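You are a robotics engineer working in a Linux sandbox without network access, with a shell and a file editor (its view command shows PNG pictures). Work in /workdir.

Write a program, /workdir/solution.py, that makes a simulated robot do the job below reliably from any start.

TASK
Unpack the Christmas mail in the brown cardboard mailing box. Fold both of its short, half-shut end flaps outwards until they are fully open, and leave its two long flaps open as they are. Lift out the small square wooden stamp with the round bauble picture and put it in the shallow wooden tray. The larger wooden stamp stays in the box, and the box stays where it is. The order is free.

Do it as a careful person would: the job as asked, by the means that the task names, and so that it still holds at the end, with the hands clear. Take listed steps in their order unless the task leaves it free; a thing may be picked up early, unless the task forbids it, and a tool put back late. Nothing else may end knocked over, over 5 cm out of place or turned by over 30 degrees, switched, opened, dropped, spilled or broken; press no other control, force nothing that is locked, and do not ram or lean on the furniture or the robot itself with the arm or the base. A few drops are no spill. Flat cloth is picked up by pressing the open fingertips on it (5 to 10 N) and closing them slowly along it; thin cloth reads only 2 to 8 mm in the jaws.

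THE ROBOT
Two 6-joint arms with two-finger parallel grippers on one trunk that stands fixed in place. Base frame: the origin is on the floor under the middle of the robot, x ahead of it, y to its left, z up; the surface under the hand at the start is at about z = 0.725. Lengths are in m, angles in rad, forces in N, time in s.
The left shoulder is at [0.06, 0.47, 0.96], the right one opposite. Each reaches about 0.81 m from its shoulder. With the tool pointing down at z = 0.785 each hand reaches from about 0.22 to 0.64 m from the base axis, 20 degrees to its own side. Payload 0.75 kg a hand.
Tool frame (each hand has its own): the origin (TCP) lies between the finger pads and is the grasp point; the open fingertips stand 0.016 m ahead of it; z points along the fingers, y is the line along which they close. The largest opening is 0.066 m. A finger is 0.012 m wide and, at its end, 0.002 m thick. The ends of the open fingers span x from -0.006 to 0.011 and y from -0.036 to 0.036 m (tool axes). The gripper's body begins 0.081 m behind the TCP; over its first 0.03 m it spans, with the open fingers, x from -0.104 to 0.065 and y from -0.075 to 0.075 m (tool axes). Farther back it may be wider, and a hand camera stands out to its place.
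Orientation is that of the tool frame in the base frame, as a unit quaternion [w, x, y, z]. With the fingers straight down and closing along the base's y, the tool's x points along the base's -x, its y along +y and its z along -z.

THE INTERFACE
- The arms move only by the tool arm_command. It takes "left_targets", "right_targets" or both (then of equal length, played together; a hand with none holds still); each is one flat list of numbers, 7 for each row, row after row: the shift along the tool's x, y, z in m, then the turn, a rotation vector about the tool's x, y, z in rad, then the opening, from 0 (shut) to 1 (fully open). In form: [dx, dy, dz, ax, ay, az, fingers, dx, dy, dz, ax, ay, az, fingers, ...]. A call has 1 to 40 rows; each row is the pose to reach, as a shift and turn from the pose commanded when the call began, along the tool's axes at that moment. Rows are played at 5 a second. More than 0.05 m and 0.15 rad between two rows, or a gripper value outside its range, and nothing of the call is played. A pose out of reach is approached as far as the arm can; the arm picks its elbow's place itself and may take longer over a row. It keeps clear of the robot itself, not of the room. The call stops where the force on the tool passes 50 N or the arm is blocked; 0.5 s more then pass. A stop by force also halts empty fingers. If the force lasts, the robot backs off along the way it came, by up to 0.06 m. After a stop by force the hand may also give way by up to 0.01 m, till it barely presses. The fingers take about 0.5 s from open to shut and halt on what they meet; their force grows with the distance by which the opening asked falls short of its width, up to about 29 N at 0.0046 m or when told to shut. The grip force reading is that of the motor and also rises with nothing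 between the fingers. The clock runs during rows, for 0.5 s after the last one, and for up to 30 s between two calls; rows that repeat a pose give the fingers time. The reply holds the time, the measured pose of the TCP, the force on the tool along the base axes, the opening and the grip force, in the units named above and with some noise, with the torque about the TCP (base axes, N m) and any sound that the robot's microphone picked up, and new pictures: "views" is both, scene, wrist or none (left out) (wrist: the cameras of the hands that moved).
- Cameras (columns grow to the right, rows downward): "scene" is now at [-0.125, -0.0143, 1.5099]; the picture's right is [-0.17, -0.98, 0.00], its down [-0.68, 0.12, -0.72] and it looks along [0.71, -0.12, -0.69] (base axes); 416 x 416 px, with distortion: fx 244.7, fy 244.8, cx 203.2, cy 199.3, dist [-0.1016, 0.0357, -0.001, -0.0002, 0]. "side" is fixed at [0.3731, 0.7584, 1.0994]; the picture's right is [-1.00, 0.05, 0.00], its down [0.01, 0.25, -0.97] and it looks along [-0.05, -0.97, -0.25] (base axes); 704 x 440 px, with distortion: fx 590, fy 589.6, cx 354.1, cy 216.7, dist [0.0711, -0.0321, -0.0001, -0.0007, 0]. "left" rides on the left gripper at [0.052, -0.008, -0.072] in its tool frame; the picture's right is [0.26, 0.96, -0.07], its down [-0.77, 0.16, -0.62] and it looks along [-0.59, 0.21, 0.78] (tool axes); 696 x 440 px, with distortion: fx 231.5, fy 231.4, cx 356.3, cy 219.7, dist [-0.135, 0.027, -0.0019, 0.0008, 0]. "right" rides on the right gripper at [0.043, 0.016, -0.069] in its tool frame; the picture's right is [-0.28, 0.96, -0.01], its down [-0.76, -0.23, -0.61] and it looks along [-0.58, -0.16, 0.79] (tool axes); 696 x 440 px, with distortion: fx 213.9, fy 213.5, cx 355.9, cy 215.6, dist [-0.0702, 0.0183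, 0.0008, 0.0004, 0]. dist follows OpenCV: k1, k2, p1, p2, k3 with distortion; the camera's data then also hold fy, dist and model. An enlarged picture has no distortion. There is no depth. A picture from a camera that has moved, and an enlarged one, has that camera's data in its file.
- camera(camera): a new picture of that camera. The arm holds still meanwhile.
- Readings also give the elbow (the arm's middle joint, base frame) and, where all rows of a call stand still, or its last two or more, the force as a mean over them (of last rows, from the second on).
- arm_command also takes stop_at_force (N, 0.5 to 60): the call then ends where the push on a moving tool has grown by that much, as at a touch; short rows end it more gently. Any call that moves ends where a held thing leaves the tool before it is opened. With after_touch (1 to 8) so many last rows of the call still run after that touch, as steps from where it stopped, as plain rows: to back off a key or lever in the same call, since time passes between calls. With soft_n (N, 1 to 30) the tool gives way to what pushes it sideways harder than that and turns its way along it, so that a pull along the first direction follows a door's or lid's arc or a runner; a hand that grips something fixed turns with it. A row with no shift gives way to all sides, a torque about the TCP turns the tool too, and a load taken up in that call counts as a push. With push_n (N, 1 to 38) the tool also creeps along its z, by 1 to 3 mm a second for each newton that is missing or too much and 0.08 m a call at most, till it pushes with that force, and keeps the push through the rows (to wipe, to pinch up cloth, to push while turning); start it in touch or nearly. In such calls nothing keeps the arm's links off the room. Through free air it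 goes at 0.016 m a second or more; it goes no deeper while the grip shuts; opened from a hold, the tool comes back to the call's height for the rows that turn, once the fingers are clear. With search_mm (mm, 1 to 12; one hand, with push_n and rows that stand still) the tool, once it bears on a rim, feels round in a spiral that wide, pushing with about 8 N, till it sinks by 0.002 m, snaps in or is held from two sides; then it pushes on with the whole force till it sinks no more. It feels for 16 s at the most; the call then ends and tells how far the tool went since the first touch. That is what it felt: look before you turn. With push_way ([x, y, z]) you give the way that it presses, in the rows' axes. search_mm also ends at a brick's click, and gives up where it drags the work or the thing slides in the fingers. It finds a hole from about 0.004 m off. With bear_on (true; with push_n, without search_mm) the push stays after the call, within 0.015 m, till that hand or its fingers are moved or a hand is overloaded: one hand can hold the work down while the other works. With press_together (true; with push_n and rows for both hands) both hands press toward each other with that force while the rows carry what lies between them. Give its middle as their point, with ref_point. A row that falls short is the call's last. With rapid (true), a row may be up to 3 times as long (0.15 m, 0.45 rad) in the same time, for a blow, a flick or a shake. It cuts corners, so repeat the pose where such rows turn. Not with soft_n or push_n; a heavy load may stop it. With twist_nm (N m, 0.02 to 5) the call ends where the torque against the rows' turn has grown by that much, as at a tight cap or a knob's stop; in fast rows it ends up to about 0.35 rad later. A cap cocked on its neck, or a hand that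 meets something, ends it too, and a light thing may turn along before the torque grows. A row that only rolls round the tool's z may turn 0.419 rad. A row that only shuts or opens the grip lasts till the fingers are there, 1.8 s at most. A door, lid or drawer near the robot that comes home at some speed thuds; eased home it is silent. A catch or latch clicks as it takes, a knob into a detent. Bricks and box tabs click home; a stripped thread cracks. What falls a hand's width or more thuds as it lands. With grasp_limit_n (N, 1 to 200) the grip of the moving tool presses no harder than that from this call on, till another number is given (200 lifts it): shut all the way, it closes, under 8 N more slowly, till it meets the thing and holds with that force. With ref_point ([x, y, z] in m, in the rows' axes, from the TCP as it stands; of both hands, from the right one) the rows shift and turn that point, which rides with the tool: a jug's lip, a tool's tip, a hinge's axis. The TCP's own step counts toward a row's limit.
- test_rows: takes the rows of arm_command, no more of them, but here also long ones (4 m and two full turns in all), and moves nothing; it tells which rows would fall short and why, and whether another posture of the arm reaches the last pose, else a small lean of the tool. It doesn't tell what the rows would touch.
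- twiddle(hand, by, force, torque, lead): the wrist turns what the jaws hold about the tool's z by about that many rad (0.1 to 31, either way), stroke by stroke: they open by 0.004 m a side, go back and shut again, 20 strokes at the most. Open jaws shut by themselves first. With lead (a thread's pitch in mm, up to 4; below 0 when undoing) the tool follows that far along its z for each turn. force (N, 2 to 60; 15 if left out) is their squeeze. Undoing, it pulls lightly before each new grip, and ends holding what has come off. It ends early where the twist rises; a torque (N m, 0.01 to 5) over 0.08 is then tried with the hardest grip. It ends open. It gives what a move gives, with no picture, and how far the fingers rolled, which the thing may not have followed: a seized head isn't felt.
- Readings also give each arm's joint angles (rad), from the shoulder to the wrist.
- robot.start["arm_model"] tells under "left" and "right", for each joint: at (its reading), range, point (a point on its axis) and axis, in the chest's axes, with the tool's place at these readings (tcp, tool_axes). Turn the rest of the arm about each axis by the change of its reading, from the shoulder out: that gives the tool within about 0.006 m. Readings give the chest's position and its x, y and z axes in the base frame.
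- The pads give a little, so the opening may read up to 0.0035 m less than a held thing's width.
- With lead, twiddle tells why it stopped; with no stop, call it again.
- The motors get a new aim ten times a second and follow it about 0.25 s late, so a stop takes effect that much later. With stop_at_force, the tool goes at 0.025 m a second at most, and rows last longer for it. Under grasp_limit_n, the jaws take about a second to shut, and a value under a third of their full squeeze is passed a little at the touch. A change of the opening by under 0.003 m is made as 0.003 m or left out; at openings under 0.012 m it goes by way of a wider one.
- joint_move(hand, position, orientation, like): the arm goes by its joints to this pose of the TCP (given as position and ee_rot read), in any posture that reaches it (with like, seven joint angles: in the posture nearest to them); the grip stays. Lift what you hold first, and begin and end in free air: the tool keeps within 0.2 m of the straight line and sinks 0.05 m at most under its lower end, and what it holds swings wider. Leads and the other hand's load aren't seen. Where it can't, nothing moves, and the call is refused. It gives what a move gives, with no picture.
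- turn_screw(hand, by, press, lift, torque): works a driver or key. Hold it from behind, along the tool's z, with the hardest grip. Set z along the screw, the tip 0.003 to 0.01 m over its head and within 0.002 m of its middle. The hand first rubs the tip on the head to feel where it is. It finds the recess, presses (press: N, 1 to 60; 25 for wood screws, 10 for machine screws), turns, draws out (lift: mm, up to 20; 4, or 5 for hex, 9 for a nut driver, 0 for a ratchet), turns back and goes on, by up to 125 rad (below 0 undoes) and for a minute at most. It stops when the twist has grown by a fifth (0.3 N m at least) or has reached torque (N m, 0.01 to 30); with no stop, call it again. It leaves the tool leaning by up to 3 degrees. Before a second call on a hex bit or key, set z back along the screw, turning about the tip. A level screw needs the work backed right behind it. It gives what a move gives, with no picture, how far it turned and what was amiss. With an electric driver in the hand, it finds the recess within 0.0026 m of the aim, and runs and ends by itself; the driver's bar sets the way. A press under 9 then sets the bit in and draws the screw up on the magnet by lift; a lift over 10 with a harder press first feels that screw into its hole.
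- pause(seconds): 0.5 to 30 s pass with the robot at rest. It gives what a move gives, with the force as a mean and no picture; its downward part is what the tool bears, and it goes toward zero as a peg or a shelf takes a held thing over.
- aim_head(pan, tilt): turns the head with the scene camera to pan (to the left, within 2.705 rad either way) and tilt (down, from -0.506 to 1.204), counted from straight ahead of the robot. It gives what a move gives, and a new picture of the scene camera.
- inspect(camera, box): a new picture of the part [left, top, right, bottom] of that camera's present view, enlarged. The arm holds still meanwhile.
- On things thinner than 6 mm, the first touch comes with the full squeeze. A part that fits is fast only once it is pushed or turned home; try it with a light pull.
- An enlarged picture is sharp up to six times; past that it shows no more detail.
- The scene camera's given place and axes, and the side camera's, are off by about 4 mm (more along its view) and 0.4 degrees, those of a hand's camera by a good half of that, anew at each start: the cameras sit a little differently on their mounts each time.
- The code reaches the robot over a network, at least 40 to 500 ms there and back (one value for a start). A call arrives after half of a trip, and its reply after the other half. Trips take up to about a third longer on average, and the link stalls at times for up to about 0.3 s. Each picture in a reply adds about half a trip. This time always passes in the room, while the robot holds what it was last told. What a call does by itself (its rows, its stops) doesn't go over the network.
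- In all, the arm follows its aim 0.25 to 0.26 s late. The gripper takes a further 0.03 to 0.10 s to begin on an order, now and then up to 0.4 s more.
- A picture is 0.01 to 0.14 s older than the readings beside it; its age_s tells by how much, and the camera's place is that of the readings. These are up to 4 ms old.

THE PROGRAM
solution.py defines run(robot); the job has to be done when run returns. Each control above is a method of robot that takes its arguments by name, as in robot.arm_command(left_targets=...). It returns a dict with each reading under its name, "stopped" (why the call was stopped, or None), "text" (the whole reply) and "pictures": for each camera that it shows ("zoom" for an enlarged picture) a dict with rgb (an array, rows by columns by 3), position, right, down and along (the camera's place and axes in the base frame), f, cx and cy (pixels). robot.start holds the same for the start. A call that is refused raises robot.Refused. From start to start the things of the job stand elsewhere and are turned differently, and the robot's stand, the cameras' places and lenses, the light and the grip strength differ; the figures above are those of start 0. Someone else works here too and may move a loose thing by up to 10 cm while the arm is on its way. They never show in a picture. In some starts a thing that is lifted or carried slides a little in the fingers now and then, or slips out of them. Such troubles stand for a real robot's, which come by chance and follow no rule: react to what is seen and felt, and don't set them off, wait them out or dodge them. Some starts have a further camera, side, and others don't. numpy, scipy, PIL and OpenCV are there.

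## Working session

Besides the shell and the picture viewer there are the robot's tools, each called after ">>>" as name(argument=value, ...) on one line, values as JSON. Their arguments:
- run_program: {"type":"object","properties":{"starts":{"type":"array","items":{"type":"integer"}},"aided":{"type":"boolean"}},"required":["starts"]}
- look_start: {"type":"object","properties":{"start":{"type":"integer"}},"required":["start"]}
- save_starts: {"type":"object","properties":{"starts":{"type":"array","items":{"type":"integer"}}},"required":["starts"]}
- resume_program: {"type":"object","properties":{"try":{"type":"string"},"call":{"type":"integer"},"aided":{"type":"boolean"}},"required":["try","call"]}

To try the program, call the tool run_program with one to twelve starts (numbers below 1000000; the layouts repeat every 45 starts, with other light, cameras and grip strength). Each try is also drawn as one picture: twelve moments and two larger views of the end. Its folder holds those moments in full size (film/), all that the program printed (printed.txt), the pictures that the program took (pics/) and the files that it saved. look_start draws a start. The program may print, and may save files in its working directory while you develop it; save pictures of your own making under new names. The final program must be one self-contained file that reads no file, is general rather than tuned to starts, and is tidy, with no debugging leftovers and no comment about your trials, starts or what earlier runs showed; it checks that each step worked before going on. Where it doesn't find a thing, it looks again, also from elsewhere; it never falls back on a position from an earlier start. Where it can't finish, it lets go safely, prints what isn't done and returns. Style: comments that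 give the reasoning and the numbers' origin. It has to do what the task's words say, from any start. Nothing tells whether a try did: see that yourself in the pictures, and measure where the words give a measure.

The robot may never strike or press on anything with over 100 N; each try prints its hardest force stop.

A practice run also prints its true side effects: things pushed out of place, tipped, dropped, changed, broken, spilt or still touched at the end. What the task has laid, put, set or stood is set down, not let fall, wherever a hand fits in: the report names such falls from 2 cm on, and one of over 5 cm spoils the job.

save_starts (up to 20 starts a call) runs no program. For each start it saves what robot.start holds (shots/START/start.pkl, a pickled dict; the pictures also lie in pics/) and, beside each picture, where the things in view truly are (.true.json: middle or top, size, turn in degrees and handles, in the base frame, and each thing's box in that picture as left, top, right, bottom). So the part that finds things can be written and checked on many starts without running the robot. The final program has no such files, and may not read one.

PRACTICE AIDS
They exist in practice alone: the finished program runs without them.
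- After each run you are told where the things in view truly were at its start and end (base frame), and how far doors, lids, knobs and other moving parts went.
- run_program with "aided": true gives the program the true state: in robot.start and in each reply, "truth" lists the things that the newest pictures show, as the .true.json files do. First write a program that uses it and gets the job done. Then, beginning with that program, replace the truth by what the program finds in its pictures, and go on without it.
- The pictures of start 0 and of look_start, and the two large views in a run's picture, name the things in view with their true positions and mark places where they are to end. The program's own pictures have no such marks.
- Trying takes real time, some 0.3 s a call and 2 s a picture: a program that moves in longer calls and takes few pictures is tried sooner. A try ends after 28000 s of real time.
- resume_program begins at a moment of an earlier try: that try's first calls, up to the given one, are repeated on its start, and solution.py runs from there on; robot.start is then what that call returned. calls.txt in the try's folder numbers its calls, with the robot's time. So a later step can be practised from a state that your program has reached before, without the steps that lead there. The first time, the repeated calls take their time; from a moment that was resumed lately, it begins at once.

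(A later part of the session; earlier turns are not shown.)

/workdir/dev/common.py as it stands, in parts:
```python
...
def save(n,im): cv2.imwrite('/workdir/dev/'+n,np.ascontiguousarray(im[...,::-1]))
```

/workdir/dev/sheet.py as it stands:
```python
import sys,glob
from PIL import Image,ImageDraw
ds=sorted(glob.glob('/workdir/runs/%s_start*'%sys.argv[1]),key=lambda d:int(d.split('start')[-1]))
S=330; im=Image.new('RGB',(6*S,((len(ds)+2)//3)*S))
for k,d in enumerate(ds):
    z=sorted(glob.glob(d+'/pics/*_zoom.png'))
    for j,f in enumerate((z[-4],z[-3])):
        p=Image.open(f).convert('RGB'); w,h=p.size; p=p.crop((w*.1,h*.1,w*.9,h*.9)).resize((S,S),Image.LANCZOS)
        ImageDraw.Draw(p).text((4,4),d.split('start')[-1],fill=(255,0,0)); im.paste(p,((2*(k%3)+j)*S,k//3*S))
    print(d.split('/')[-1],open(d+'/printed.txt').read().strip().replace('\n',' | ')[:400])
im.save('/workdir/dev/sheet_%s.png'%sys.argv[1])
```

View /workdir/dev/sheet_030.png

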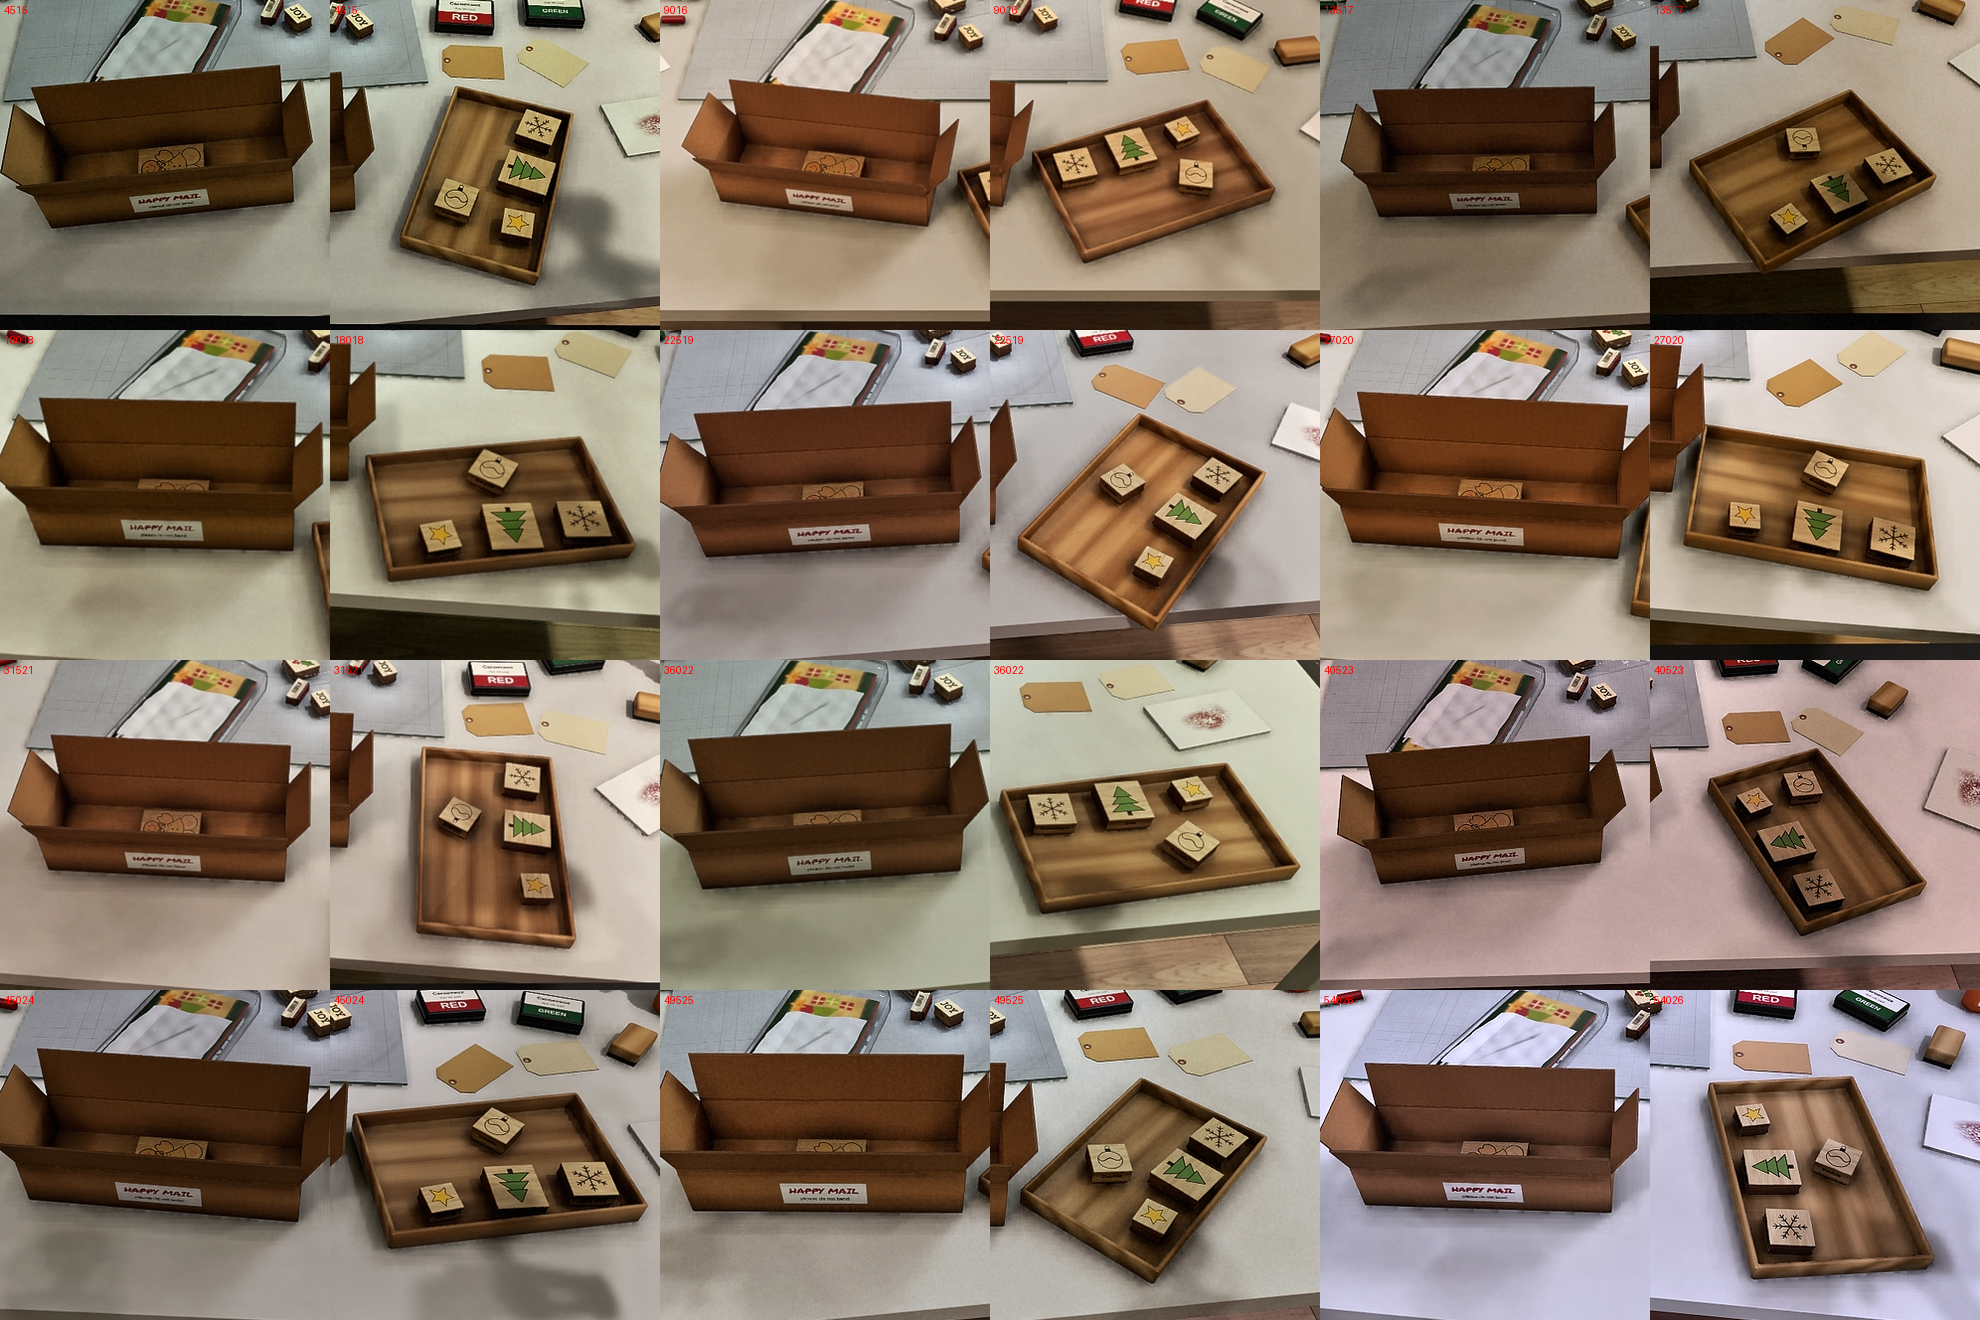

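>>> run_program(starts=[58527,63028,67529,72030,76531,85532,94533,99034,103535,108036,112537,117038])

```text
start 58527: the program ran to its end; ended at 393 s after 155 calls; force stops 0; side effects: none; picture: runs/031_start58527/film.png
truly, at the start (base frame, m): mailing box left flap middle [0.467, 0.324, 0.879], turned to 30.0 degrees (shut 0.0, open 112.0); mailing box right flap middle [0.446, 0.038, 0.879], turned to 30.0 degrees (shut 0.0, open 106.0); bauble stamp middle [0.457, 0.181, 0.83], turned -94.0 degrees; wooden stamp tray top [0.397, -0.253, 0.794], turned 110.0 degrees; mailing box front flap middle [0.381, 0.187, 0.896], turned to 116.0 degrees (shut 0.0, open 116.0); star stamp middle [0.314, -0.191, 0.807], turned 115.0 degrees; mailing box back flap middle [0.524, 0.177, 0.898], turned to 99.0 degrees (shut 0.0, open 99.0); mailing box middle [0.457, 0.181, 0.828], turned -94.0 degrees; gingerbread stamp middle [0.457, 0.181, 0.805], turned -94.0 degrees; tree stamp middle [0.353, -0.281, 0.807], turned 106.0 degrees; wooden stamp tray middle [0.397, -0.253, 0.802], turned 110.0 degrees; snowflake stamp middle [0.388, -0.374, 0.807], turned 104.0 degrees
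truly, at the end (base frame, m): mailing box left flap middle [0.485, 0.337, 0.889], turned to 118.1 degrees (shut 0.0, open 112.0); mailing box right flap middle [0.44, -0.023, 0.889], turned to 120.3 degrees (shut 0.0, open 106.0); bauble stamp middle [0.454, -0.247, 0.807], turned 144.0 degrees; wooden stamp tray top [0.398, -0.253, 0.794], turned 110.0 degrees; snowflake stamp middle [0.388, -0.374, 0.807], turned 104.0 degrees; tree stamp middle [0.354, -0.281, 0.807], turned 106.0 degrees; mailing box front flap middle [0.387, 0.167, 0.896], turned to 116.2 degrees (shut 0.0, open 116.0); wooden stamp tray middle [0.398, -0.253, 0.802], turned 110.0 degrees; ink mixing tile middle [0.61, -0.568, 0.791], turned -48.0 degrees; star stamp middle [0.315, -0.191, 0.807], turned 115.0 degrees
truly, parts that move: mailing box left flap turns from 0 (shut) to 112 (open) degrees: 30 at the start, 30 to 119.5 on the way, 118.1 at the end; mailing box right flap turns from 0 (shut) to 106 (open) degrees: 30 at the start, 23.5 to 120.3 on the way, 120.3 at the end; mailing box front flap turns from 0 (shut) to 116 (open) degrees: 116 at the start, 116 to 116.2 on the way, 116.2 at the end; mailing box back flap turns from 0 (shut) to 99 (open) degrees: 99 at the start, 99 to 99.1 on the way, 99.1 at the end
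Done: both end flaps are open and the bauble stamp lies in the tray.

start 63028: the program ran to its end; ended at 322 s after 137 calls; force stops 0; side effects: none; picture: runs/031_start63028/film.png
truly, at the start (base frame, m): mailing box left flap middle [0.497, 0.31, 0.901], turned to 30.0 degrees (shut 0.0, open 112.0); mailing box right flap middle [0.524, 0.02, 0.901], turned to 30.0 degrees (shut 0.0, open 106.0); bauble stamp middle [0.51, 0.165, 0.851], turned -85.0 degrees; wooden stamp tray top [0.501, -0.248, 0.814], turned -6.0 degrees; mailing box front flap middle [0.433, 0.158, 0.918], turned to 116.0 degrees (shut 0.0, open 116.0); mailing box back flap middle [0.579, 0.171, 0.921], turned to 99.0 degrees (shut 0.0, open 99.0); mailing box middle [0.51, 0.165, 0.849], turned -85.0 degrees; gingerbread stamp middle [0.51, 0.165, 0.825], turned -85.0 degrees; snowflake stamp middle [0.399, -0.18, 0.827], turned -13.0 degrees; tree stamp middle [0.497, -0.19, 0.827], turned -10.0 degrees; wooden stamp tray middle [0.501, -0.248, 0.823], turned -6.0 degrees; star stamp middle [0.594, -0.194, 0.827], turned -1.0 degrees; white wrapping paper middle [0.764, 0.212, 0.829]; paper gift bag middle [0.779, 0.209, 0.821]; large cellophane bag middle [0.782, 0.186, 0.828]
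truly, at the end (base frame, m): mailing box left flap middle [0.487, 0.359, 0.91], turned to 124.9 degrees (shut 0.0, open 112.0); mailing box right flap middle [0.533, -0.013, 0.91], turned to 125.6 degrees (shut 0.0, open 106.0); bauble stamp middle [0.503, -0.287, 0.827], turned -118.0 degrees; wooden stamp tray top [0.502, -0.248, 0.814], turned -6.0 degrees; mailing box front flap middle [0.433, 0.164, 0.918], turned to 116.2 degrees (shut 0.0, open 116.0); wooden stamp tray middle [0.502, -0.248, 0.823], turned -6.0 degrees
truly, parts that move: mailing box left flap turns from 0 (shut) to 112 (open) degrees: 30 at the start, 30 to 124.9 on the way, 124.9 at the end; mailing box right flap turns from 0 (shut) to 106 (open) degrees: 30 at the start, 29.9 to 125.6 on the way, 125.6 at the end; mailing box front flap turns from 0 (shut) to 116 (open) degrees: 116 at the start, 116 to 116.2 on the way, 116.2 at the end; mailing box back flap turns from 0 (shut) to 99 (open) degrees: 99 at the start, 99 to 99.1 on the way, 99.1 at the end
Done: both end flaps are open and the bauble stamp lies in the tray.

start 67529: the program ran to its end; ended at 319 s after 139 calls; force stops 0; side effects: none; picture: runs/031_start67529/film.png
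truly, at the start (base frame, m): mailing box left flap middle [0.464, 0.253, 0.795], turned to 30.0 degrees (shut 0.0, open 112.0); mailing box right flap middle [0.49, -0.005, 0.795], turned to 30.0 degrees (shut 0.0, open 106.0); bauble stamp middle [0.477, 0.124, 0.756], turned -84.0 degrees; wooden stamp tray top [0.461, -0.28, 0.725], turned -156.0 degrees; mailing box front flap middle [0.409, 0.118, 0.81], turned to 116.0 degrees (shut 0.0, open 116.0); mailing box back flap middle [0.538, 0.131, 0.813], turned to 99.0 degrees (shut 0.0, open 99.0); mailing box middle [0.477, 0.124, 0.752], turned -84.0 degrees; gingerbread stamp middle [0.477, 0.124, 0.734], turned -84.0 degrees; wooden stamp tray middle [0.461, -0.28, 0.732], turned -156.0 degrees; tree stamp middle [0.488, -0.318, 0.736], turned -160.0 degrees; star stamp middle [0.415, -0.356, 0.736], turned -151.0 degrees; snowflake stamp middle [0.563, -0.284, 0.736], turned -162.0 degrees; white wrapping paper middle [0.72, 0.15, 0.739]
truly, at the end (base frame, m): mailing box left flap middle [0.467, 0.277, 0.804], turned to 121.3 degrees (shut 0.0, open 112.0); mailing box right flap middle [0.492, -0.052, 0.804], turned to 121.2 degrees (shut 0.0, open 106.0); bauble stamp middle [0.452, -0.24, 0.736], turned 97.0 degrees; wooden stamp tray top [0.461, -0.279, 0.725], turned -156.0 degrees; star stamp middle [0.416, -0.356, 0.736], turned -151.0 degrees; tree stamp middle [0.489, -0.318, 0.736], turned -160.0 degrees
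truly, parts that move: mailing box left flap turns from 0 (shut) to 112 (open) degrees: 30 at the start, 30 to 121.3 on the way, 121.3 at the end; mailing box right flap turns from 0 (shut) to 106 (open) degrees: 30 at the start, 29.8 to 121.2 on the way, 121.2 at the end; mailing box front flap turns from 0 (shut) to 116 (open) degrees: 116 at the start, 116 to 116.5 on the way, 116.5 at the end; mailing box back flap turns from 0 (shut) to 99 (open) degrees: 99 at the start, 99 to 99 on the way, 99 at the end
Done: both end flaps are open and the bauble stamp lies in the tray.

start 72030: the program ran to its end; ended at 341 s after 138 calls; force stops 0; side effects: none; picture: runs/031_start72030/film.png
truly, at the start (base frame, m): mailing box left flap middle [0.544, 0.184, 0.786], turned to 30.0 degrees (shut 0.0, open 112.0); mailing box right flap middle [0.535, -0.059, 0.786], turned to 30.0 degrees (shut 0.0, open 106.0); bauble stamp middle [0.54, 0.062, 0.746], turned -92.0 degrees; wooden stamp tray top [0.437, -0.258, 0.718], turned -55.0 degrees; snowflake stamp middle [0.418, -0.151, 0.728], turned -62.0 degrees; tree stamp middle [0.469, -0.224, 0.728], turned -60.0 degrees; wooden stamp tray middle [0.437, -0.258, 0.725], turned -55.0 degrees; mailing box front flap middle [0.475, 0.065, 0.8], turned to 116.0 degrees (shut 0.0, open 116.0); star stamp middle [0.523, -0.296, 0.728], turned -51.0 degrees; mailing box back flap middle [0.597, 0.06, 0.802], turned to 99.0 degrees (shut 0.0, open 99.0); mailing box middle [0.54, 0.062, 0.744], turned -92.0 degrees; gingerbread stamp middle [0.54, 0.062, 0.726], turned -92.0 degrees; brown chipboard tag middle [0.675, -0.357, 0.713], turned -75.0 degrees
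truly, at the end (base frame, m): mailing box left flap middle [0.544, 0.215, 0.793], turned to 124.3 degrees (shut 0.0, open 112.0); mailing box right flap middle [0.539, -0.094, 0.795], turned to 119.4 degrees (shut 0.0, open 106.0); bauble stamp middle [0.456, -0.323, 0.728], turned -95.0 degrees; wooden stamp tray top [0.437, -0.258, 0.718], turned -55.0 degrees; ink mixing tile middle [0.515, -0.592, 0.715], turned -87.0 degrees
truly, parts that move: mailing box left flap turns from 0 (shut) to 112 (open) degrees: 30 at the start, 30 to 124.3 on the way, 124.3 at the end; mailing box right flap turns from 0 (shut) to 106 (open) degrees: 30 at the start, 29.9 to 119.9 on the way, 119.4 at the end; mailing box front flap turns from 0 (shut) to 116 (open) degrees: 116 at the start, 116 to 116.2 on the way, 116.2 at the end; mailing box back flap turns from 0 (shut) to 99 (open) degrees: 99 at the start, 99 to 99 on the way, 99 at the end
Done: both end flaps are open and the bauble stamp lies in the tray.

start 76531: the program ran to its end; ended at 325 s after 141 calls; force stops 0; side effects: none; picture: runs/031_start76531/film.png
truly, at the start (base frame, m): mailing box left flap middle [0.467, 0.196, 0.77], turned to 30.0 degrees (shut 0.0, open 112.0); mailing box right flap middle [0.47, -0.06, 0.77], turned to 30.0 degrees (shut 0.0, open 106.0); bauble stamp middle [0.469, 0.068, 0.728], turned -89.0 degrees; wooden stamp tray top [0.399, -0.257, 0.699], turned 100.0 degrees; mailing box front flap middle [0.401, 0.067, 0.785], turned to 116.0 degrees (shut 0.0, open 116.0); mailing box back flap middle [0.529, 0.068, 0.787], turned to 99.0 degrees (shut 0.0, open 99.0); star stamp middle [0.336, -0.193, 0.71], turned 105.0 degrees;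 mailing box middle [0.469, 0.068, 0.727], turned -89.0 degrees; gingerbread stamp middle [0.478, 0.069, 0.707], turned -92.0 degrees; tree stamp middle [0.354, -0.274, 0.71], turned 95.0 degrees; wooden stamp tray middle [0.399, -0.257, 0.707], turned 100.0 degrees; snowflake stamp middle [0.368, -0.355, 0.71], turned 93.0 degrees; white wrapping paper middle [0.709, 0.088, 0.713]
truly, at the end (base frame, m): mailing box left flap middle [0.463, 0.234, 0.778], turned to 124.5 degrees (shut 0.0, open 112.0); mailing box right flap middle [0.472, -0.094, 0.779], turned to 120.6 degrees (shut 0.0, open 106.0); bauble stamp middle [0.444, -0.251, 0.71], turned -91.0 degrees; wooden stamp tray top [0.399, -0.257, 0.699], turned 100.0 degrees; snowflake stamp middle [0.368, -0.355, 0.71], turned 93.0 degrees; ink mixing tile middle [0.496, -0.539, 0.697], turned -65.0 degrees
truly, parts that move: mailing box left flap turns from 0 (shut) to 112 (open) degrees: 30 at the start, 30 to 124.5 on the way, 124.5 at the end; mailing box right flap turns from 0 (shut) to 106 (open) degrees: 30 at the start, 29.8 to 120.6 on the way, 120.6 at the end; mailing box front flap turns from 0 (shut) to 116 (open) degrees: 116 at the start, 116 to 116.3 on the way, 116.3 at the end; mailing box back flap turns from 0 (shut) to 99 (open) degrees: 99 at the start, 99 to 99.1 on the way, 99.1 at the end; embossing press lever turns from 0 (shut) to 23 (open) degrees: -0 at the start, -0 to -0 on the way, -0 at the end
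Done: both end flaps are open and the bauble stamp lies in the tray.

start 85532: the program ran to its end; ended at 341 s after 138 calls; force stops 0; side effects: none; picture: runs/031_start85532/film.png
truly, at the start (base frame, m): mailing box left flap middle [0.506, 0.247, 0.902], turned to 30.0 degrees (shut 0.0, open 112.0); mailing box right flap middle [0.528, -0.039, 0.902], turned to 30.0 degrees (shut 0.0, open 106.0); bauble stamp middle [0.517, 0.104, 0.857], turned -86.0 degrees; wooden stamp tray top [0.533, -0.302, 0.823], turned -96.0 degrees; mailing box front flap middle [0.441, 0.098, 0.919], turned to 116.0 degrees (shut 0.0, open 116.0); postal scale tare button middle [0.536, 0.832, 0.837], slid to -0.0 (shut 0.0, open 0.002); snowflake stamp middle [0.593, -0.209, 0.835], turned -103.0 degrees; wooden stamp tray middle [0.533, -0.302, 0.832], turned -96.0 degrees; mailing box middle [0.517, 0.104, 0.854], turned -86.0 degrees; gingerbread stamp middle [0.517, 0.104, 0.833], turned -86.0 degrees; mailing box back flap middle [0.584, 0.109, 0.922], turned to 99.0 degrees (shut 0.0, open 99.0); tree stamp middle [0.584, -0.297, 0.835], turned -100.0 degrees; star stamp middle [0.579, -0.386, 0.835], turned -91.0 degrees; postal scale middle [0.622, 0.899, 0.826], turned -85.0 degrees
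truly, at the end (base frame, m): mailing box left flap middle [0.499, 0.284, 0.912], turned to 123.0 degrees (shut 0.0, open 112.0); mailing box right flap middle [0.53, -0.082, 0.911], turned to 126.7 degrees (shut 0.0, open 106.0); bauble stamp middle [0.503, -0.274, 0.835], turned -145.0 degrees; wooden stamp tray top [0.534, -0.303, 0.823], turned -96.0 degrees; star stamp middle [0.581, -0.387, 0.835], turned -91.0 degrees; wooden stamp tray middle [0.534, -0.303, 0.832], turned -96.0 degrees; ink mixing tile middle [0.647, -0.567, 0.821], turned -135.0 degrees; tree stamp middle [0.585, -0.298, 0.835], turned -100.0 degrees
truly, parts that move: mailing box left flap turns from 0 (shut) to 112 (open) degrees: 30 at the start, 30 to 123 on the way, 123 at the end; mailing box right flap turns from 0 (shut) to 106 (open) degrees: 30 at the start, 29.8 to 126.7 on the way, 126.7 at the end; mailing box front flap turns from 0 (shut) to 116 (open) degrees: 116 at the start, 116 to 116.3 on the way, 116.3 at the end; postal scale tare button slides from 0 (shut) to 2 (open) mm: -0 at the start, -0 to -0 on the way, -0 at the end; mailing box back flap turns from 0 (shut) to 99 (open) degrees: 99 at the start, 99 to 99.1 on the way, 99.1 at the end
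Done: both end flaps are open and the bauble stamp lies in the tray.

start 94533: the program ran to its end; ended at 357 s after 139 calls; force stops 0; side effects: none; picture: runs/031_start94533/film.png
truly, at the start (base frame, m): mailing box left flap middle [0.455, 0.285, 0.788], turned to 30.0 degrees (shut 0.0, open 112.0); mailing box right flap middle [0.432, 0.042, 0.788], turned to 30.0 degrees (shut 0.0, open 106.0); bauble stamp middle [0.444, 0.164, 0.748], turned -95.0 degrees; wooden stamp tray top [0.504, -0.251, 0.715], turned -164.0 degrees; mailing box front flap middle [0.379, 0.17, 0.803], turned to 116.0 degrees (shut 0.0, open 116.0); mailing box back flap middle [0.501, 0.158, 0.805], turned to 99.0 degrees (shut 0.0, open 99.0); mailing box middle [0.444, 0.164, 0.744], turned -95.0 degrees; gingerbread stamp middle [0.444, 0.164, 0.725], turned -95.0 degrees; wooden stamp tray middle [0.504, -0.251, 0.723], turned -164.0 degrees; white wrapping paper middle [0.68, 0.217, 0.728]; star stamp middle [0.45, -0.317, 0.727], turned -159.0 degrees; paper gift bag middle [0.693, 0.215, 0.721]; large cellophane bag middle [0.696, 0.195, 0.727]; tree stamp middle [0.525, -0.291, 0.727], turned -168.0 degrees; snowflake stamp middle [0.601, -0.269, 0.727], turned -171.0 degrees; white chipboard tag middle [0.68, 0.589, 0.71], turned -20.0 degrees
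truly, at the end (base frame, m): mailing box left flap middle [0.469, 0.318, 0.797], turned to 119.4 degrees (shut 0.0, open 112.0); mailing box right flap middle [0.428, 0.01, 0.796], turned to 123.3 degrees (shut 0.0, open 106.0); bauble stamp middle [0.447, -0.246, 0.727], turned 54.0 degrees; wooden stamp tray top [0.504, -0.251, 0.715], turned -164.0 degrees; star stamp middle [0.45, -0.317, 0.727], turned -159.0 degrees; mailing box front flap middle [0.384, 0.173, 0.803], turned to 116.1 degrees (shut 0.0, open 116.0)
truly, parts that move: mailing box left flap turns from 0 (shut) to 112 (open) degrees: 30 at the start, 30 to 121.2 on the way, 119.4 at the end; mailing box right flap turns from 0 (shut) to 106 (open) degrees: 30 at the start, 30 to 123.3 on the way, 123.3 at the end; mailing box front flap turns from 0 (shut) to 116 (open) degrees: 116 at the start, 116 to 116.1 on the way, 116.1 at the end; mailing box back flap turns from 0 (shut) to 99 (open) degrees: 99 at the start, 99 to 99 on the way, 99 at the end
Done: both end flaps are open and the bauble stamp lies in the tray.

start 99034: the program ran to its end; ended at 381 s after 140 calls; force stops 0; side effects: none; picture: runs/031_start99034/film.png
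truly, at the start (base frame, m): mailing box left flap middle [0.457, 0.296, 0.874], turned to 30.0 degrees (shut 0.0, open 112.0); mailing box right flap middle [0.44, -0.008, 0.874], turned to 30.0 degrees (shut 0.0, open 106.0); bauble stamp middle [0.448, 0.144, 0.825], turned -93.0 degrees; wooden stamp tray top [0.388, -0.213, 0.788], turned -25.0 degrees; mailing box front flap middle [0.368, 0.149, 0.892], turned to 116.0 degrees (shut 0.0, open 116.0); snowflake stamp middle [0.311, -0.123, 0.801], turned -32.0 degrees; tree stamp middle [0.399, -0.164, 0.801], turned -29.0 degrees; wooden stamp tray middle [0.388, -0.213, 0.796], turned -25.0 degrees; mailing box back flap middle [0.52, 0.14, 0.895], turned to 99.0 degrees (shut 0.0, open 99.0); star stamp middle [0.489, -0.201, 0.801], turned -20.0 degrees; mailing box middle [0.448, 0.144, 0.822], turned -93.0 degrees; gingerbread stamp middle [0.448, 0.144, 0.799], turned -93.0 degrees
truly, at the end (base frame, m): mailing box left flap middle [0.461, 0.347, 0.881], turned to 131.3 degrees (shut 0.0, open 112.0); mailing box right flap middle [0.436, -0.043, 0.885], turned to 118.0 degrees (shut 0.0, open 106.0); bauble stamp middle [0.429, -0.262, 0.801], turned 86.0 degrees; wooden stamp tray top [0.388, -0.213, 0.788], turned -25.0 degrees; ink mixing tile middle [0.528, -0.611, 0.786], turned -80.0 degrees; mailing box front flap middle [0.367, 0.154, 0.892], turned to 116.5 degrees (shut 0.0, open 116.0); wooden stamp tray middle [0.388, -0.213, 0.796], turned -25.0 degrees
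truly, parts that move: mailing box left flap turns from 0 (shut) to 112 (open) degrees: 30 at the start, 30 to 131.3 on the way, 131.3 at the end; mailing box right flap turns from 0 (shut) to 106 (open) degrees: 30 at the start, 29.7 to 118 on the way, 118 at the end; mailing box front flap turns from 0 (shut) to 116 (open) degrees: 116 at the start, 116 to 116.5 on the way, 116.5 at the end; mailing box back flap turns from 0 (shut) to 99 (open) degrees: 99 at the start, 99 to 99.2 on the way, 99.2 at the end
Done: both end flaps are open and the bauble stamp lies in the tray.

start 103535: the program ran to its end; ended at 328 s after 141 calls; force stops 0; side effects: none; picture: runs/031_start103535/film.png
truly, at the start (base frame, m): mailing box left flap middle [0.526, 0.258, 0.82], turned to 30.0 degrees (shut 0.0, open 112.0); mailing box right flap middle [0.495, 0.011, 0.82], turned to 30.0 degrees (shut 0.0, open 106.0); bauble stamp middle [0.511, 0.134, 0.776], turned -97.0 degrees; wooden stamp tray top [0.465, -0.195, 0.741], turned 33.0 degrees; mailing box front flap middle [0.445, 0.142, 0.836], turned to 116.0 degrees (shut 0.0, open 116.0); tree stamp middle [0.432, -0.16, 0.753], turned 29.0 degrees; snowflake stamp middle [0.362, -0.206, 0.753], turned 26.0 degrees; star stamp middle [0.5, -0.111, 0.753], turned 38.0 degrees; wooden stamp tray middle [0.465, -0.195, 0.749], turned 33.0 degrees; mailing box back flap middle [0.569, 0.127, 0.838], turned to 99.0 degrees (shut 0.0, open 99.0); mailing box middle [0.511, 0.134, 0.773], turned -97.0 degrees; gingerbread stamp middle [0.511, 0.134, 0.752], turned -97.0 degrees
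truly, at the end (base frame, m): mailing box left flap middle [0.52, 0.302, 0.829], turned to 123.8 degrees (shut 0.0, open 112.0); mailing box right flap middle [0.481, -0.014, 0.829], turned to 120.5 degrees (shut 0.0, open 106.0); bauble stamp middle [0.498, -0.216, 0.753], turned 173.0 degrees; wooden stamp tray top [0.466, -0.195, 0.741], turned 33.0 degrees; ink mixing tile middle [0.526, -0.511, 0.739], turned -153.0 degrees
truly, parts that move: mailing box left flap turns from 0 (shut) to 112 (open) degrees: 30 at the start, 30 to 123.8 on the way, 123.8 at the end; mailing box right flap turns from 0 (shut) to 106 (open) degrees: 30 at the start, 29.9 to 120.5 on the way, 120.5 at the end; mailing box front flap turns from 0 (shut) to 116 (open) degrees: 116 at the start, 116 to 116.1 on the way, 116.1 at the end; mailing box back flap turns from 0 (shut) to 99 (open) degrees: 99 at the start, 99 to 99 on the way, 99 at the end
Done: both end flaps are open and the bauble stamp lies in the tray.

start 108036: the program ran to its end; ended at 351 s after 144 calls; force stops 0; side effects: none; picture: runs/031_start108036/film.png
truly, at the start (base frame, m): mailing box left flap middle [0.427, 0.267, 0.815], turned to 30.0 degrees (shut 0.0, open 112.0); mailing box right flap middle [0.466, 0.012, 0.815], turned to 30.0 degrees (shut 0.0, open 106.0); bauble stamp middle [0.446, 0.14, 0.77], turned -81.0 degrees; wooden stamp tray top [0.421, -0.229, 0.738], turned -38.0 degrees; mailing box front flap middle [0.379, 0.13, 0.831], turned to 116.0 degrees (shut 0.0, open 116.0); snowflake stamp middle [0.368, -0.126, 0.749], turned -45.0 degrees; mailing box back flap middle [0.506, 0.149, 0.833], turned to 99.0 degrees (shut 0.0, open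 99.0); tree stamp middle [0.443, -0.184, 0.749], turned -42.0 degrees; mailing box middle [0.446, 0.14, 0.769], turned -81.0 degrees; wooden stamp tray middle [0.421, -0.229, 0.746], turned -38.0 degrees; gingerbread stamp middle [0.446, 0.14, 0.748], turned -81.0 degrees; star stamp middle [0.52, -0.239, 0.749], turned -33.0 degrees
truly, at the end (base frame, m): mailing box left flap middle [0.415, 0.311, 0.825], turned to 119.2 degrees (shut 0.0, open 112.0); mailing box right flap middle [0.462, -0.013, 0.824], turned to 122.8 degrees (shut 0.0, open 106.0); bauble stamp middle [0.39, -0.235, 0.749], turned 159.0 degrees; wooden stamp tray top [0.421, -0.229, 0.738], turned -38.0 degrees; ink mixing tile middle [0.539, -0.517, 0.736], turned -70.0 degrees
truly, parts that move: mailing box left flap turns from 0 (shut) to 112 (open) degrees: 30 at the start, 30 to 119.2 on the way, 119.2 at the end; mailing box right flap turns from 0 (shut) to 106 (open) degrees: 30 at the start, 29.8 to 122.8 on the way, 122.8 at the end; mailing box front flap turns from 0 (shut) to 116 (open) degrees: 116 at the start, 116 to 116.2 on the way, 116.2 at the end; mailing box back flap turns from 0 (shut) to 99 (open) degrees: 99 at the start, 99 to 99.1 on the way, 99.1 at the end
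Done: both end flaps are open and the bauble stamp lies in the tray.

start 112537: the program ran to its end; ended at 315 s after 143 calls; force stops 0; side effects: none; picture: runs/031_start112537/film.png
truly, at the start (base frame, m): mailing box left flap middle [0.452, 0.323, 0.813], turned to 30.0 degrees (shut 0.0, open 112.0); mailing box right flap middle [0.492, 0.077, 0.813], turned to 30.0 degrees (shut 0.0, open 106.0); bauble stamp middle [0.472, 0.2, 0.768], turned -81.0 degrees; wooden stamp tray top [0.455, -0.207, 0.735], turned -69.0 degrees; mailing box front flap middle [0.407, 0.189, 0.828], turned to 116.0 degrees (shut 0.0, open 116.0); mailing box back flap middle [0.53, 0.209, 0.83], turned to 99.0 degrees (shut 0.0, open 99.0); snowflake stamp middle [0.462, -0.098, 0.747], turned -76.0 degrees; mailing box middle [0.472, 0.2, 0.766], turned -81.0 degrees; gingerbread stamp middle [0.472, 0.2, 0.745], turned -81.0 degrees; tree stamp middle [0.493, -0.182, 0.747], turned -74.0 degrees; wooden stamp tray middle [0.455, -0.207, 0.744], turned -69.0 degrees; star stamp middle [0.529, -0.263, 0.747], turned -65.0 degrees; brown chipboard tag middle [0.675, -0.144, 0.73], turned -27.0 degrees; white wrapping paper middle [0.712, 0.25, 0.749]
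truly, at the end (base frame, m): mailing box left flap middle [0.453, 0.354, 0.822], turned to 120.1 degrees (shut 0.0, open 112.0); mailing box right flap middle [0.498, 0.036, 0.819], turned to 131.9 degrees (shut 0.0, open 106.0); bauble stamp middle [0.453, -0.272, 0.747], turned -109.0 degrees; wooden stamp tray top [0.455, -0.207, 0.735], turned -69.0 degrees; mailing box front flap middle [0.41, 0.188, 0.828], turned to 116.1 degrees (shut 0.0, open 116.0)
truly, parts that move: mailing box left flap turns from 0 (shut) to 112 (open) degrees: 30 at the start, 30 to 120.1 on the way, 120.1 at the end; mailing box right flap turns from 0 (shut) to 106 (open) degrees: 30 at the start, 29.8 to 131.9 on the way, 131.9 at the end; mailing box front flap turns from 0 (shut) to 116 (open) degrees: 116 at the start, 116 to 116.1 on the way, 116.1 at the end; mailing box back flap turns from 0 (shut) to 99 (open) degrees: 99 at the start, 99 to 99.1 on the way, 99.1 at the end
Done: both end flaps are open and the bauble stamp lies in the tray.

start 117038: the program ran to its end; ended at 397 s after 158 calls; force stops 0; side effects: none; picture: runs/031_start117038/film.png
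truly, at the start (base frame, m): mailing box left flap middle [0.55, 0.334, 0.913], turned to 30.0 degrees (shut 0.0, open 112.0); mailing box right flap middle [0.52, 0.036, 0.913], turned to 30.0 degrees (shut 0.0, open 106.0); bauble stamp middle [0.535, 0.185, 0.864], turned -96.0 degrees; wooden stamp tray top [0.457, -0.129, 0.827], turned -178.0 degrees; star stamp middle [0.375, -0.192, 0.84], turned -174.0 degrees; wooden stamp tray middle [0.457, -0.129, 0.836], turned -178.0 degrees; mailing box front flap middle [0.456, 0.193, 0.931], turned to 116.0 degrees (shut 0.0, open 116.0); tree stamp middle [0.469, -0.183, 0.84], turned 177.0 degrees; snowflake stamp middle [0.563, -0.181, 0.84], turned 175.0 degrees; mailing box middle [0.535, 0.185, 0.861], turned -96.0 degrees; gingerbread stamp middle [0.535, 0.185, 0.838], turned -96.0 degrees; mailing box back flap middle [0.605, 0.178, 0.933], turned to 99.0 degrees (shut 0.0, open 99.0)
truly, at the end (base frame, m): mailing box left flap middle [0.557, 0.376, 0.923], turned to 122.7 degrees (shut 0.0, open 112.0); mailing box right flap middle [0.513, -0.005, 0.922], turned to 124.1 degrees (shut 0.0, open 106.0); bauble stamp middle [0.479, -0.09, 0.84], turned -65.0 degrees; wooden stamp tray top [0.457, -0.129, 0.827], turned -178.0 degrees; ink mixing tile middle [0.562, -0.574, 0.824], turned -63.0 degrees; mailing box front flap middle [0.456, 0.195, 0.931], turned to 116.1 degrees (shut 0.0, open 116.0); star stamp middle [0.375, -0.192, 0.84], turned -174.0 degrees; tree stamp middle [0.469, -0.183, 0.84], turned 177.0 degrees
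truly, parts that move: mailing box left flap turns from 0 (shut) to 112 (open) degrees: 30 at the start, 30 to 122.7 on the way, 122.7 at the end; mailing box right flap turns from 0 (shut) to 106 (open) degrees: 30 at the start, 29.9 to 124.1 on the way, 124.1 at the end; mailing box front flap turns from 0 (shut) to 116 (open) degrees: 116 at the start, 116 to 116.1 on the way, 116.1 at the end; mailing box back flap turns from 0 (shut) to 99 (open) degrees: 99 at the start, 99 to 99 on the way, 99 at the end
Done: both end flaps are open and the bauble stamp lies in the tray.
```

```bash
cd /workdir && python3 dev/sheet.py 031; sed -n 1,75p runs/031_start58527/calls.txt | cut -c1-110; ls runs/031_start58527/pics | grep png | head -40 | tr '\n' ' '
```

```text
031_start58527 Done: both end flaps are open and the bauble stamp lies in the tray.
031_start63028 Done: both end flaps are open and the bauble stamp lies in the tray.
031_start67529 Done: both end flaps are open and the bauble stamp lies in the tray.
031_start72030 Done: both end flaps are open and the bauble stamp lies in the tray.
031_start76531 Done: both end flaps are open and the bauble stamp lies in the tray.
031_start85532 Done: both end flaps are open and the bauble stamp lies in the tray.
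031_start94533 Done: both end flaps are open and the bauble stamp lies in the tray.
031_start99034 Done: both end flaps are open and the bauble stamp lies in the tray.
031_start103535 Done: both end flaps are open and the bauble stamp lies in the tray.
031_start108036 Done: both end flaps are open and the bauble stamp lies in the tray.
031_start112537 Done: both end flaps are open and the bauble stamp lies in the tray.
031_start117038 Done: both end flaps are open and the bauble stamp lies in the tray.
1 4.5 s arm_command
2 10.1 s arm_command
3 11.3 s aim_head
4 11.7 s inspect
5 12.9 s inspect
6 13.3 s inspect
7 18.6 s arm_command
8 19.8 s pause
9 20.1 s camera
10 34.2 s arm_command
11 35.5 s pause
12 35.7 s camera
13 38.2 s arm_command
14 39.4 s pause
15 39.6 s camera
16 44.1 s arm_command
17 44.3 s inspect
18 45.7 s pause
19 45.9 s camera
20 49.0 s arm_command
21 51.3 s arm_command
22 54.9 s arm_command
23 58.0 s arm_command
24 59.7 s arm_command
25 61.5 s arm_command
26 63.6 s arm_command
27 65.1 s arm_command
28 68.5 s arm_command
29 72.8 s arm_command
30 76.8 s arm_command
31 80.9 s arm_command
32 85.8 s arm_command
33 87.8 s arm_command
34 89.9 s arm_command
35 92.2 s arm_command
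36 96.0 s arm_command
37 96.2 s inspect
38 96.6 s inspect
39 103.8 s arm_command
40 104.0 s inspect
41 105.3 s pause
42 105.5 s camera
43 108.8 s arm_command
44 110.3 s arm_command
45 113.1 s arm_command
46 115.4 s arm_command
47 117.2 s arm_command
48 118.7 s arm_command
49 120.9 s arm_command
50 124.2 s arm_command
51 129.7 s arm_command
52 131.7 s arm_command
53 133.8 s arm_command
54 136.5 s arm_command
55 142.3 s arm_command
56 142.5 s inspect
57 142.9 s inspect
58 151.8 s arm_command
59 152.0 s inspect
60 153.3 s pause
61 153.6 s camera
62 157.3 s arm_command
63 158.8 s arm_command
64 162.3 s arm_command
65 164.3 s arm_command
66 165.8 s arm_command
67 169.4 s arm_command
68 172.9 s arm_command
69 174.9 s arm_command
70 177.0 s arm_command
71 179.1 s arm_command
72 185.1 s arm_command
73 185.3 s inspect
74 185.7 s inspect
75 191.5 s arm_command
000_left.png 000_right.png 000_scene.png 000_side.png 004_scene.png 005_zoom.png 006_zoom.png 007_zoom.png 011_left.png 015_left.png 019_left.png 021_zoom.png 024_left.png 049_zoom.png 050_zoom.png 053_zoom.png 055_left.png 074_zoom.png 075_zoom.png 078_zoom.png 080_left.png 095_zoom.png 096_zoom.png 099_right.png 103_right.png 106_zoom.png 108_right.png 123_zoom.png 124_zoom.png 125_zoom.png 128_left.png 131_left.png 134_zoom.png 136_left.png 139_left.png 156_zoom.png 157_zoom.png 158_zoom.png 159_zoom.png 162_zoom.png 
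```

View /workdir/dev/sheet_031.png

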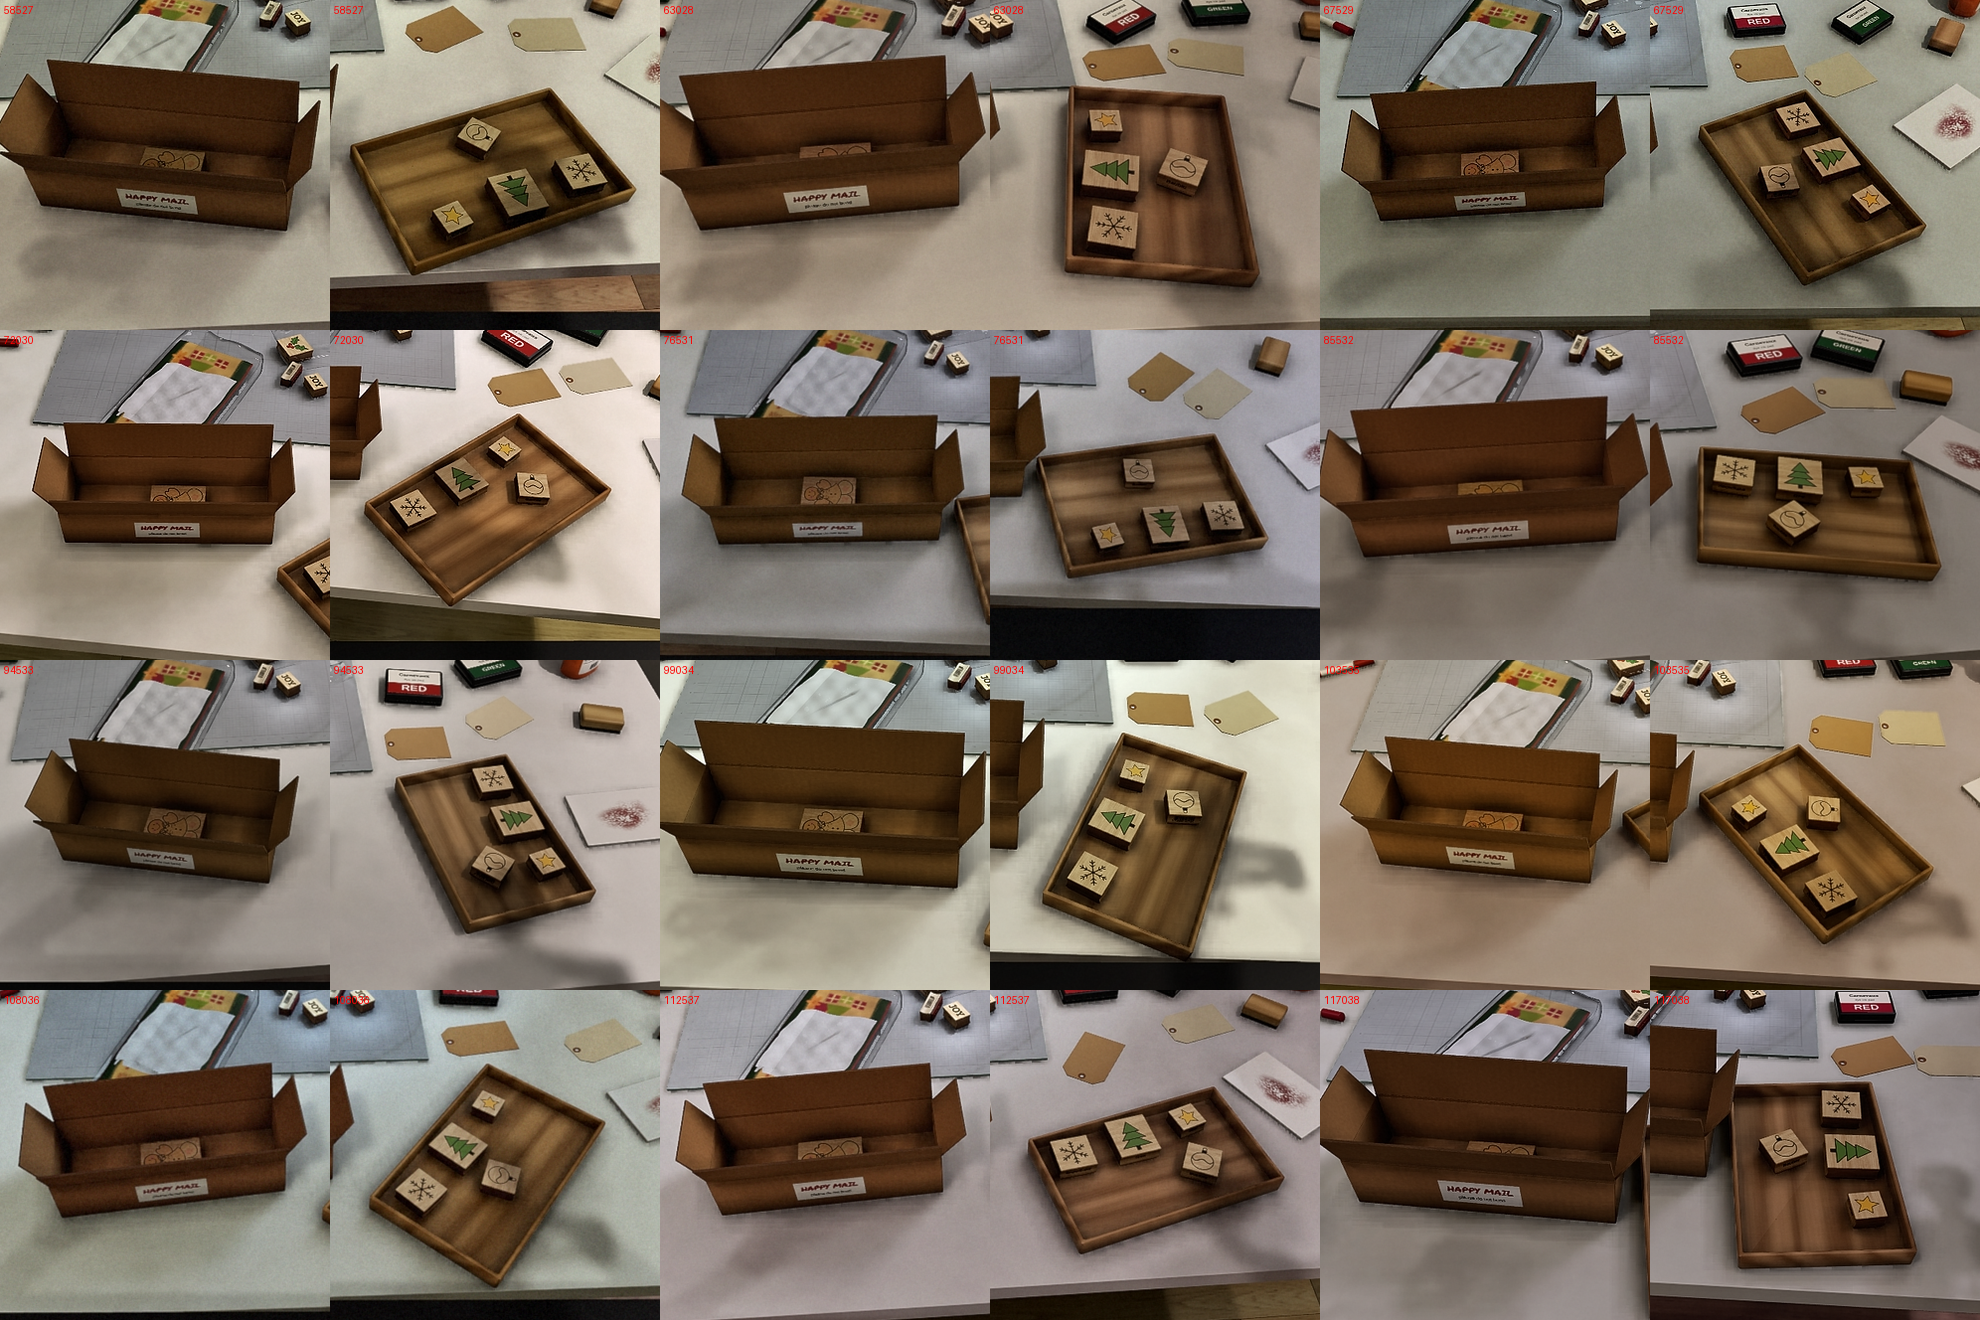

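```bash
cd /workdir/runs/031_start58527 && python3 - <<'EOF'
from PIL import Image,ImageDraw
fs=['006_zoom','049_zoom','074_zoom','095_zoom','123_zoom']
im=Image.new('RGB',(1800,360+380))
for k,f in enumerate(fs):
    p=Image.open('pics/%s.png'%f).convert('RGB').resize((360,360)); ImageDraw.Draw(p).text((4,4),f,fill=(255,0,0)); im.paste(p,(360*k,0))
for k,f in enumerate(['024_left','055_left','080_left']):
    p=Image.open('pics/%s.png'%f).convert('RGB').resize((600,380)); ImageDraw.Draw(p).text((4,4),f,fill=(255,0,0)); im.paste(p,(600*k,360))
im.save('/workdir/dev/v_58527.png')
EOF
ls; cat pics/055_left.json; sed -n 1,30p /workdir/dev/drift.py
```

```text
calls.txt
film
film.png
pics
printed.txt
solution.py
{"position": [0.4083, 0.0961, 1.0529], "right": [-0.1482, 0.8406, -0.5209], "down": [0.8686, 0.3625, 0.3378], "along": [0.4728, -0.4024, -0.784], "f": 219.0, "cx": 366.5, "cy": 221.4, "fy": 218.9, "dist": [-0.1115, 0.0293, 0.0004, -0.0008, 0], "model": "radial", "age_s": 0.05}import re,sys,glob,numpy as np
for d in sorted(glob.glob('/workdir/runs/'+sys.argv[1])):
    L=open(d+'/log.txt').read().split('\n')
    B=[];on=False
    for l in L:
        if '< measure_height' in l: on=True
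        m=re.search(r'box\(([-\d.]+) ([-\d.]+) [-\d.]+ y([-\d.]+) .*?L(\d+) R(\d+)',l)
        if on and m and ('< measure_height' in l or '< confirm True' in l): B.append([float(x) for x in m.groups()])
    B=np.array(B)
    if not len(B): print(d,'none'); continue
    D=np.round(1000*(B[:,:2]-B[0,:2])).astype(int)
    keep=[i for i in range(1,len(B)) if abs(B[i,3:]-B[i-1,3:]).max()>2 or i==len(B)-1]
    print(d[-3:],' | '.join('%d %d y%.0f L%d R%d'%(*D[i],B[i,2]-B[0,2],*B[i,3:]) for i in keep),[re.sub(r'.*advance ','',l)[:60] for l in L if '! advance' in l],[l.split('SOUND')[1][:60] for l in L if 'SOUND' in l])
```

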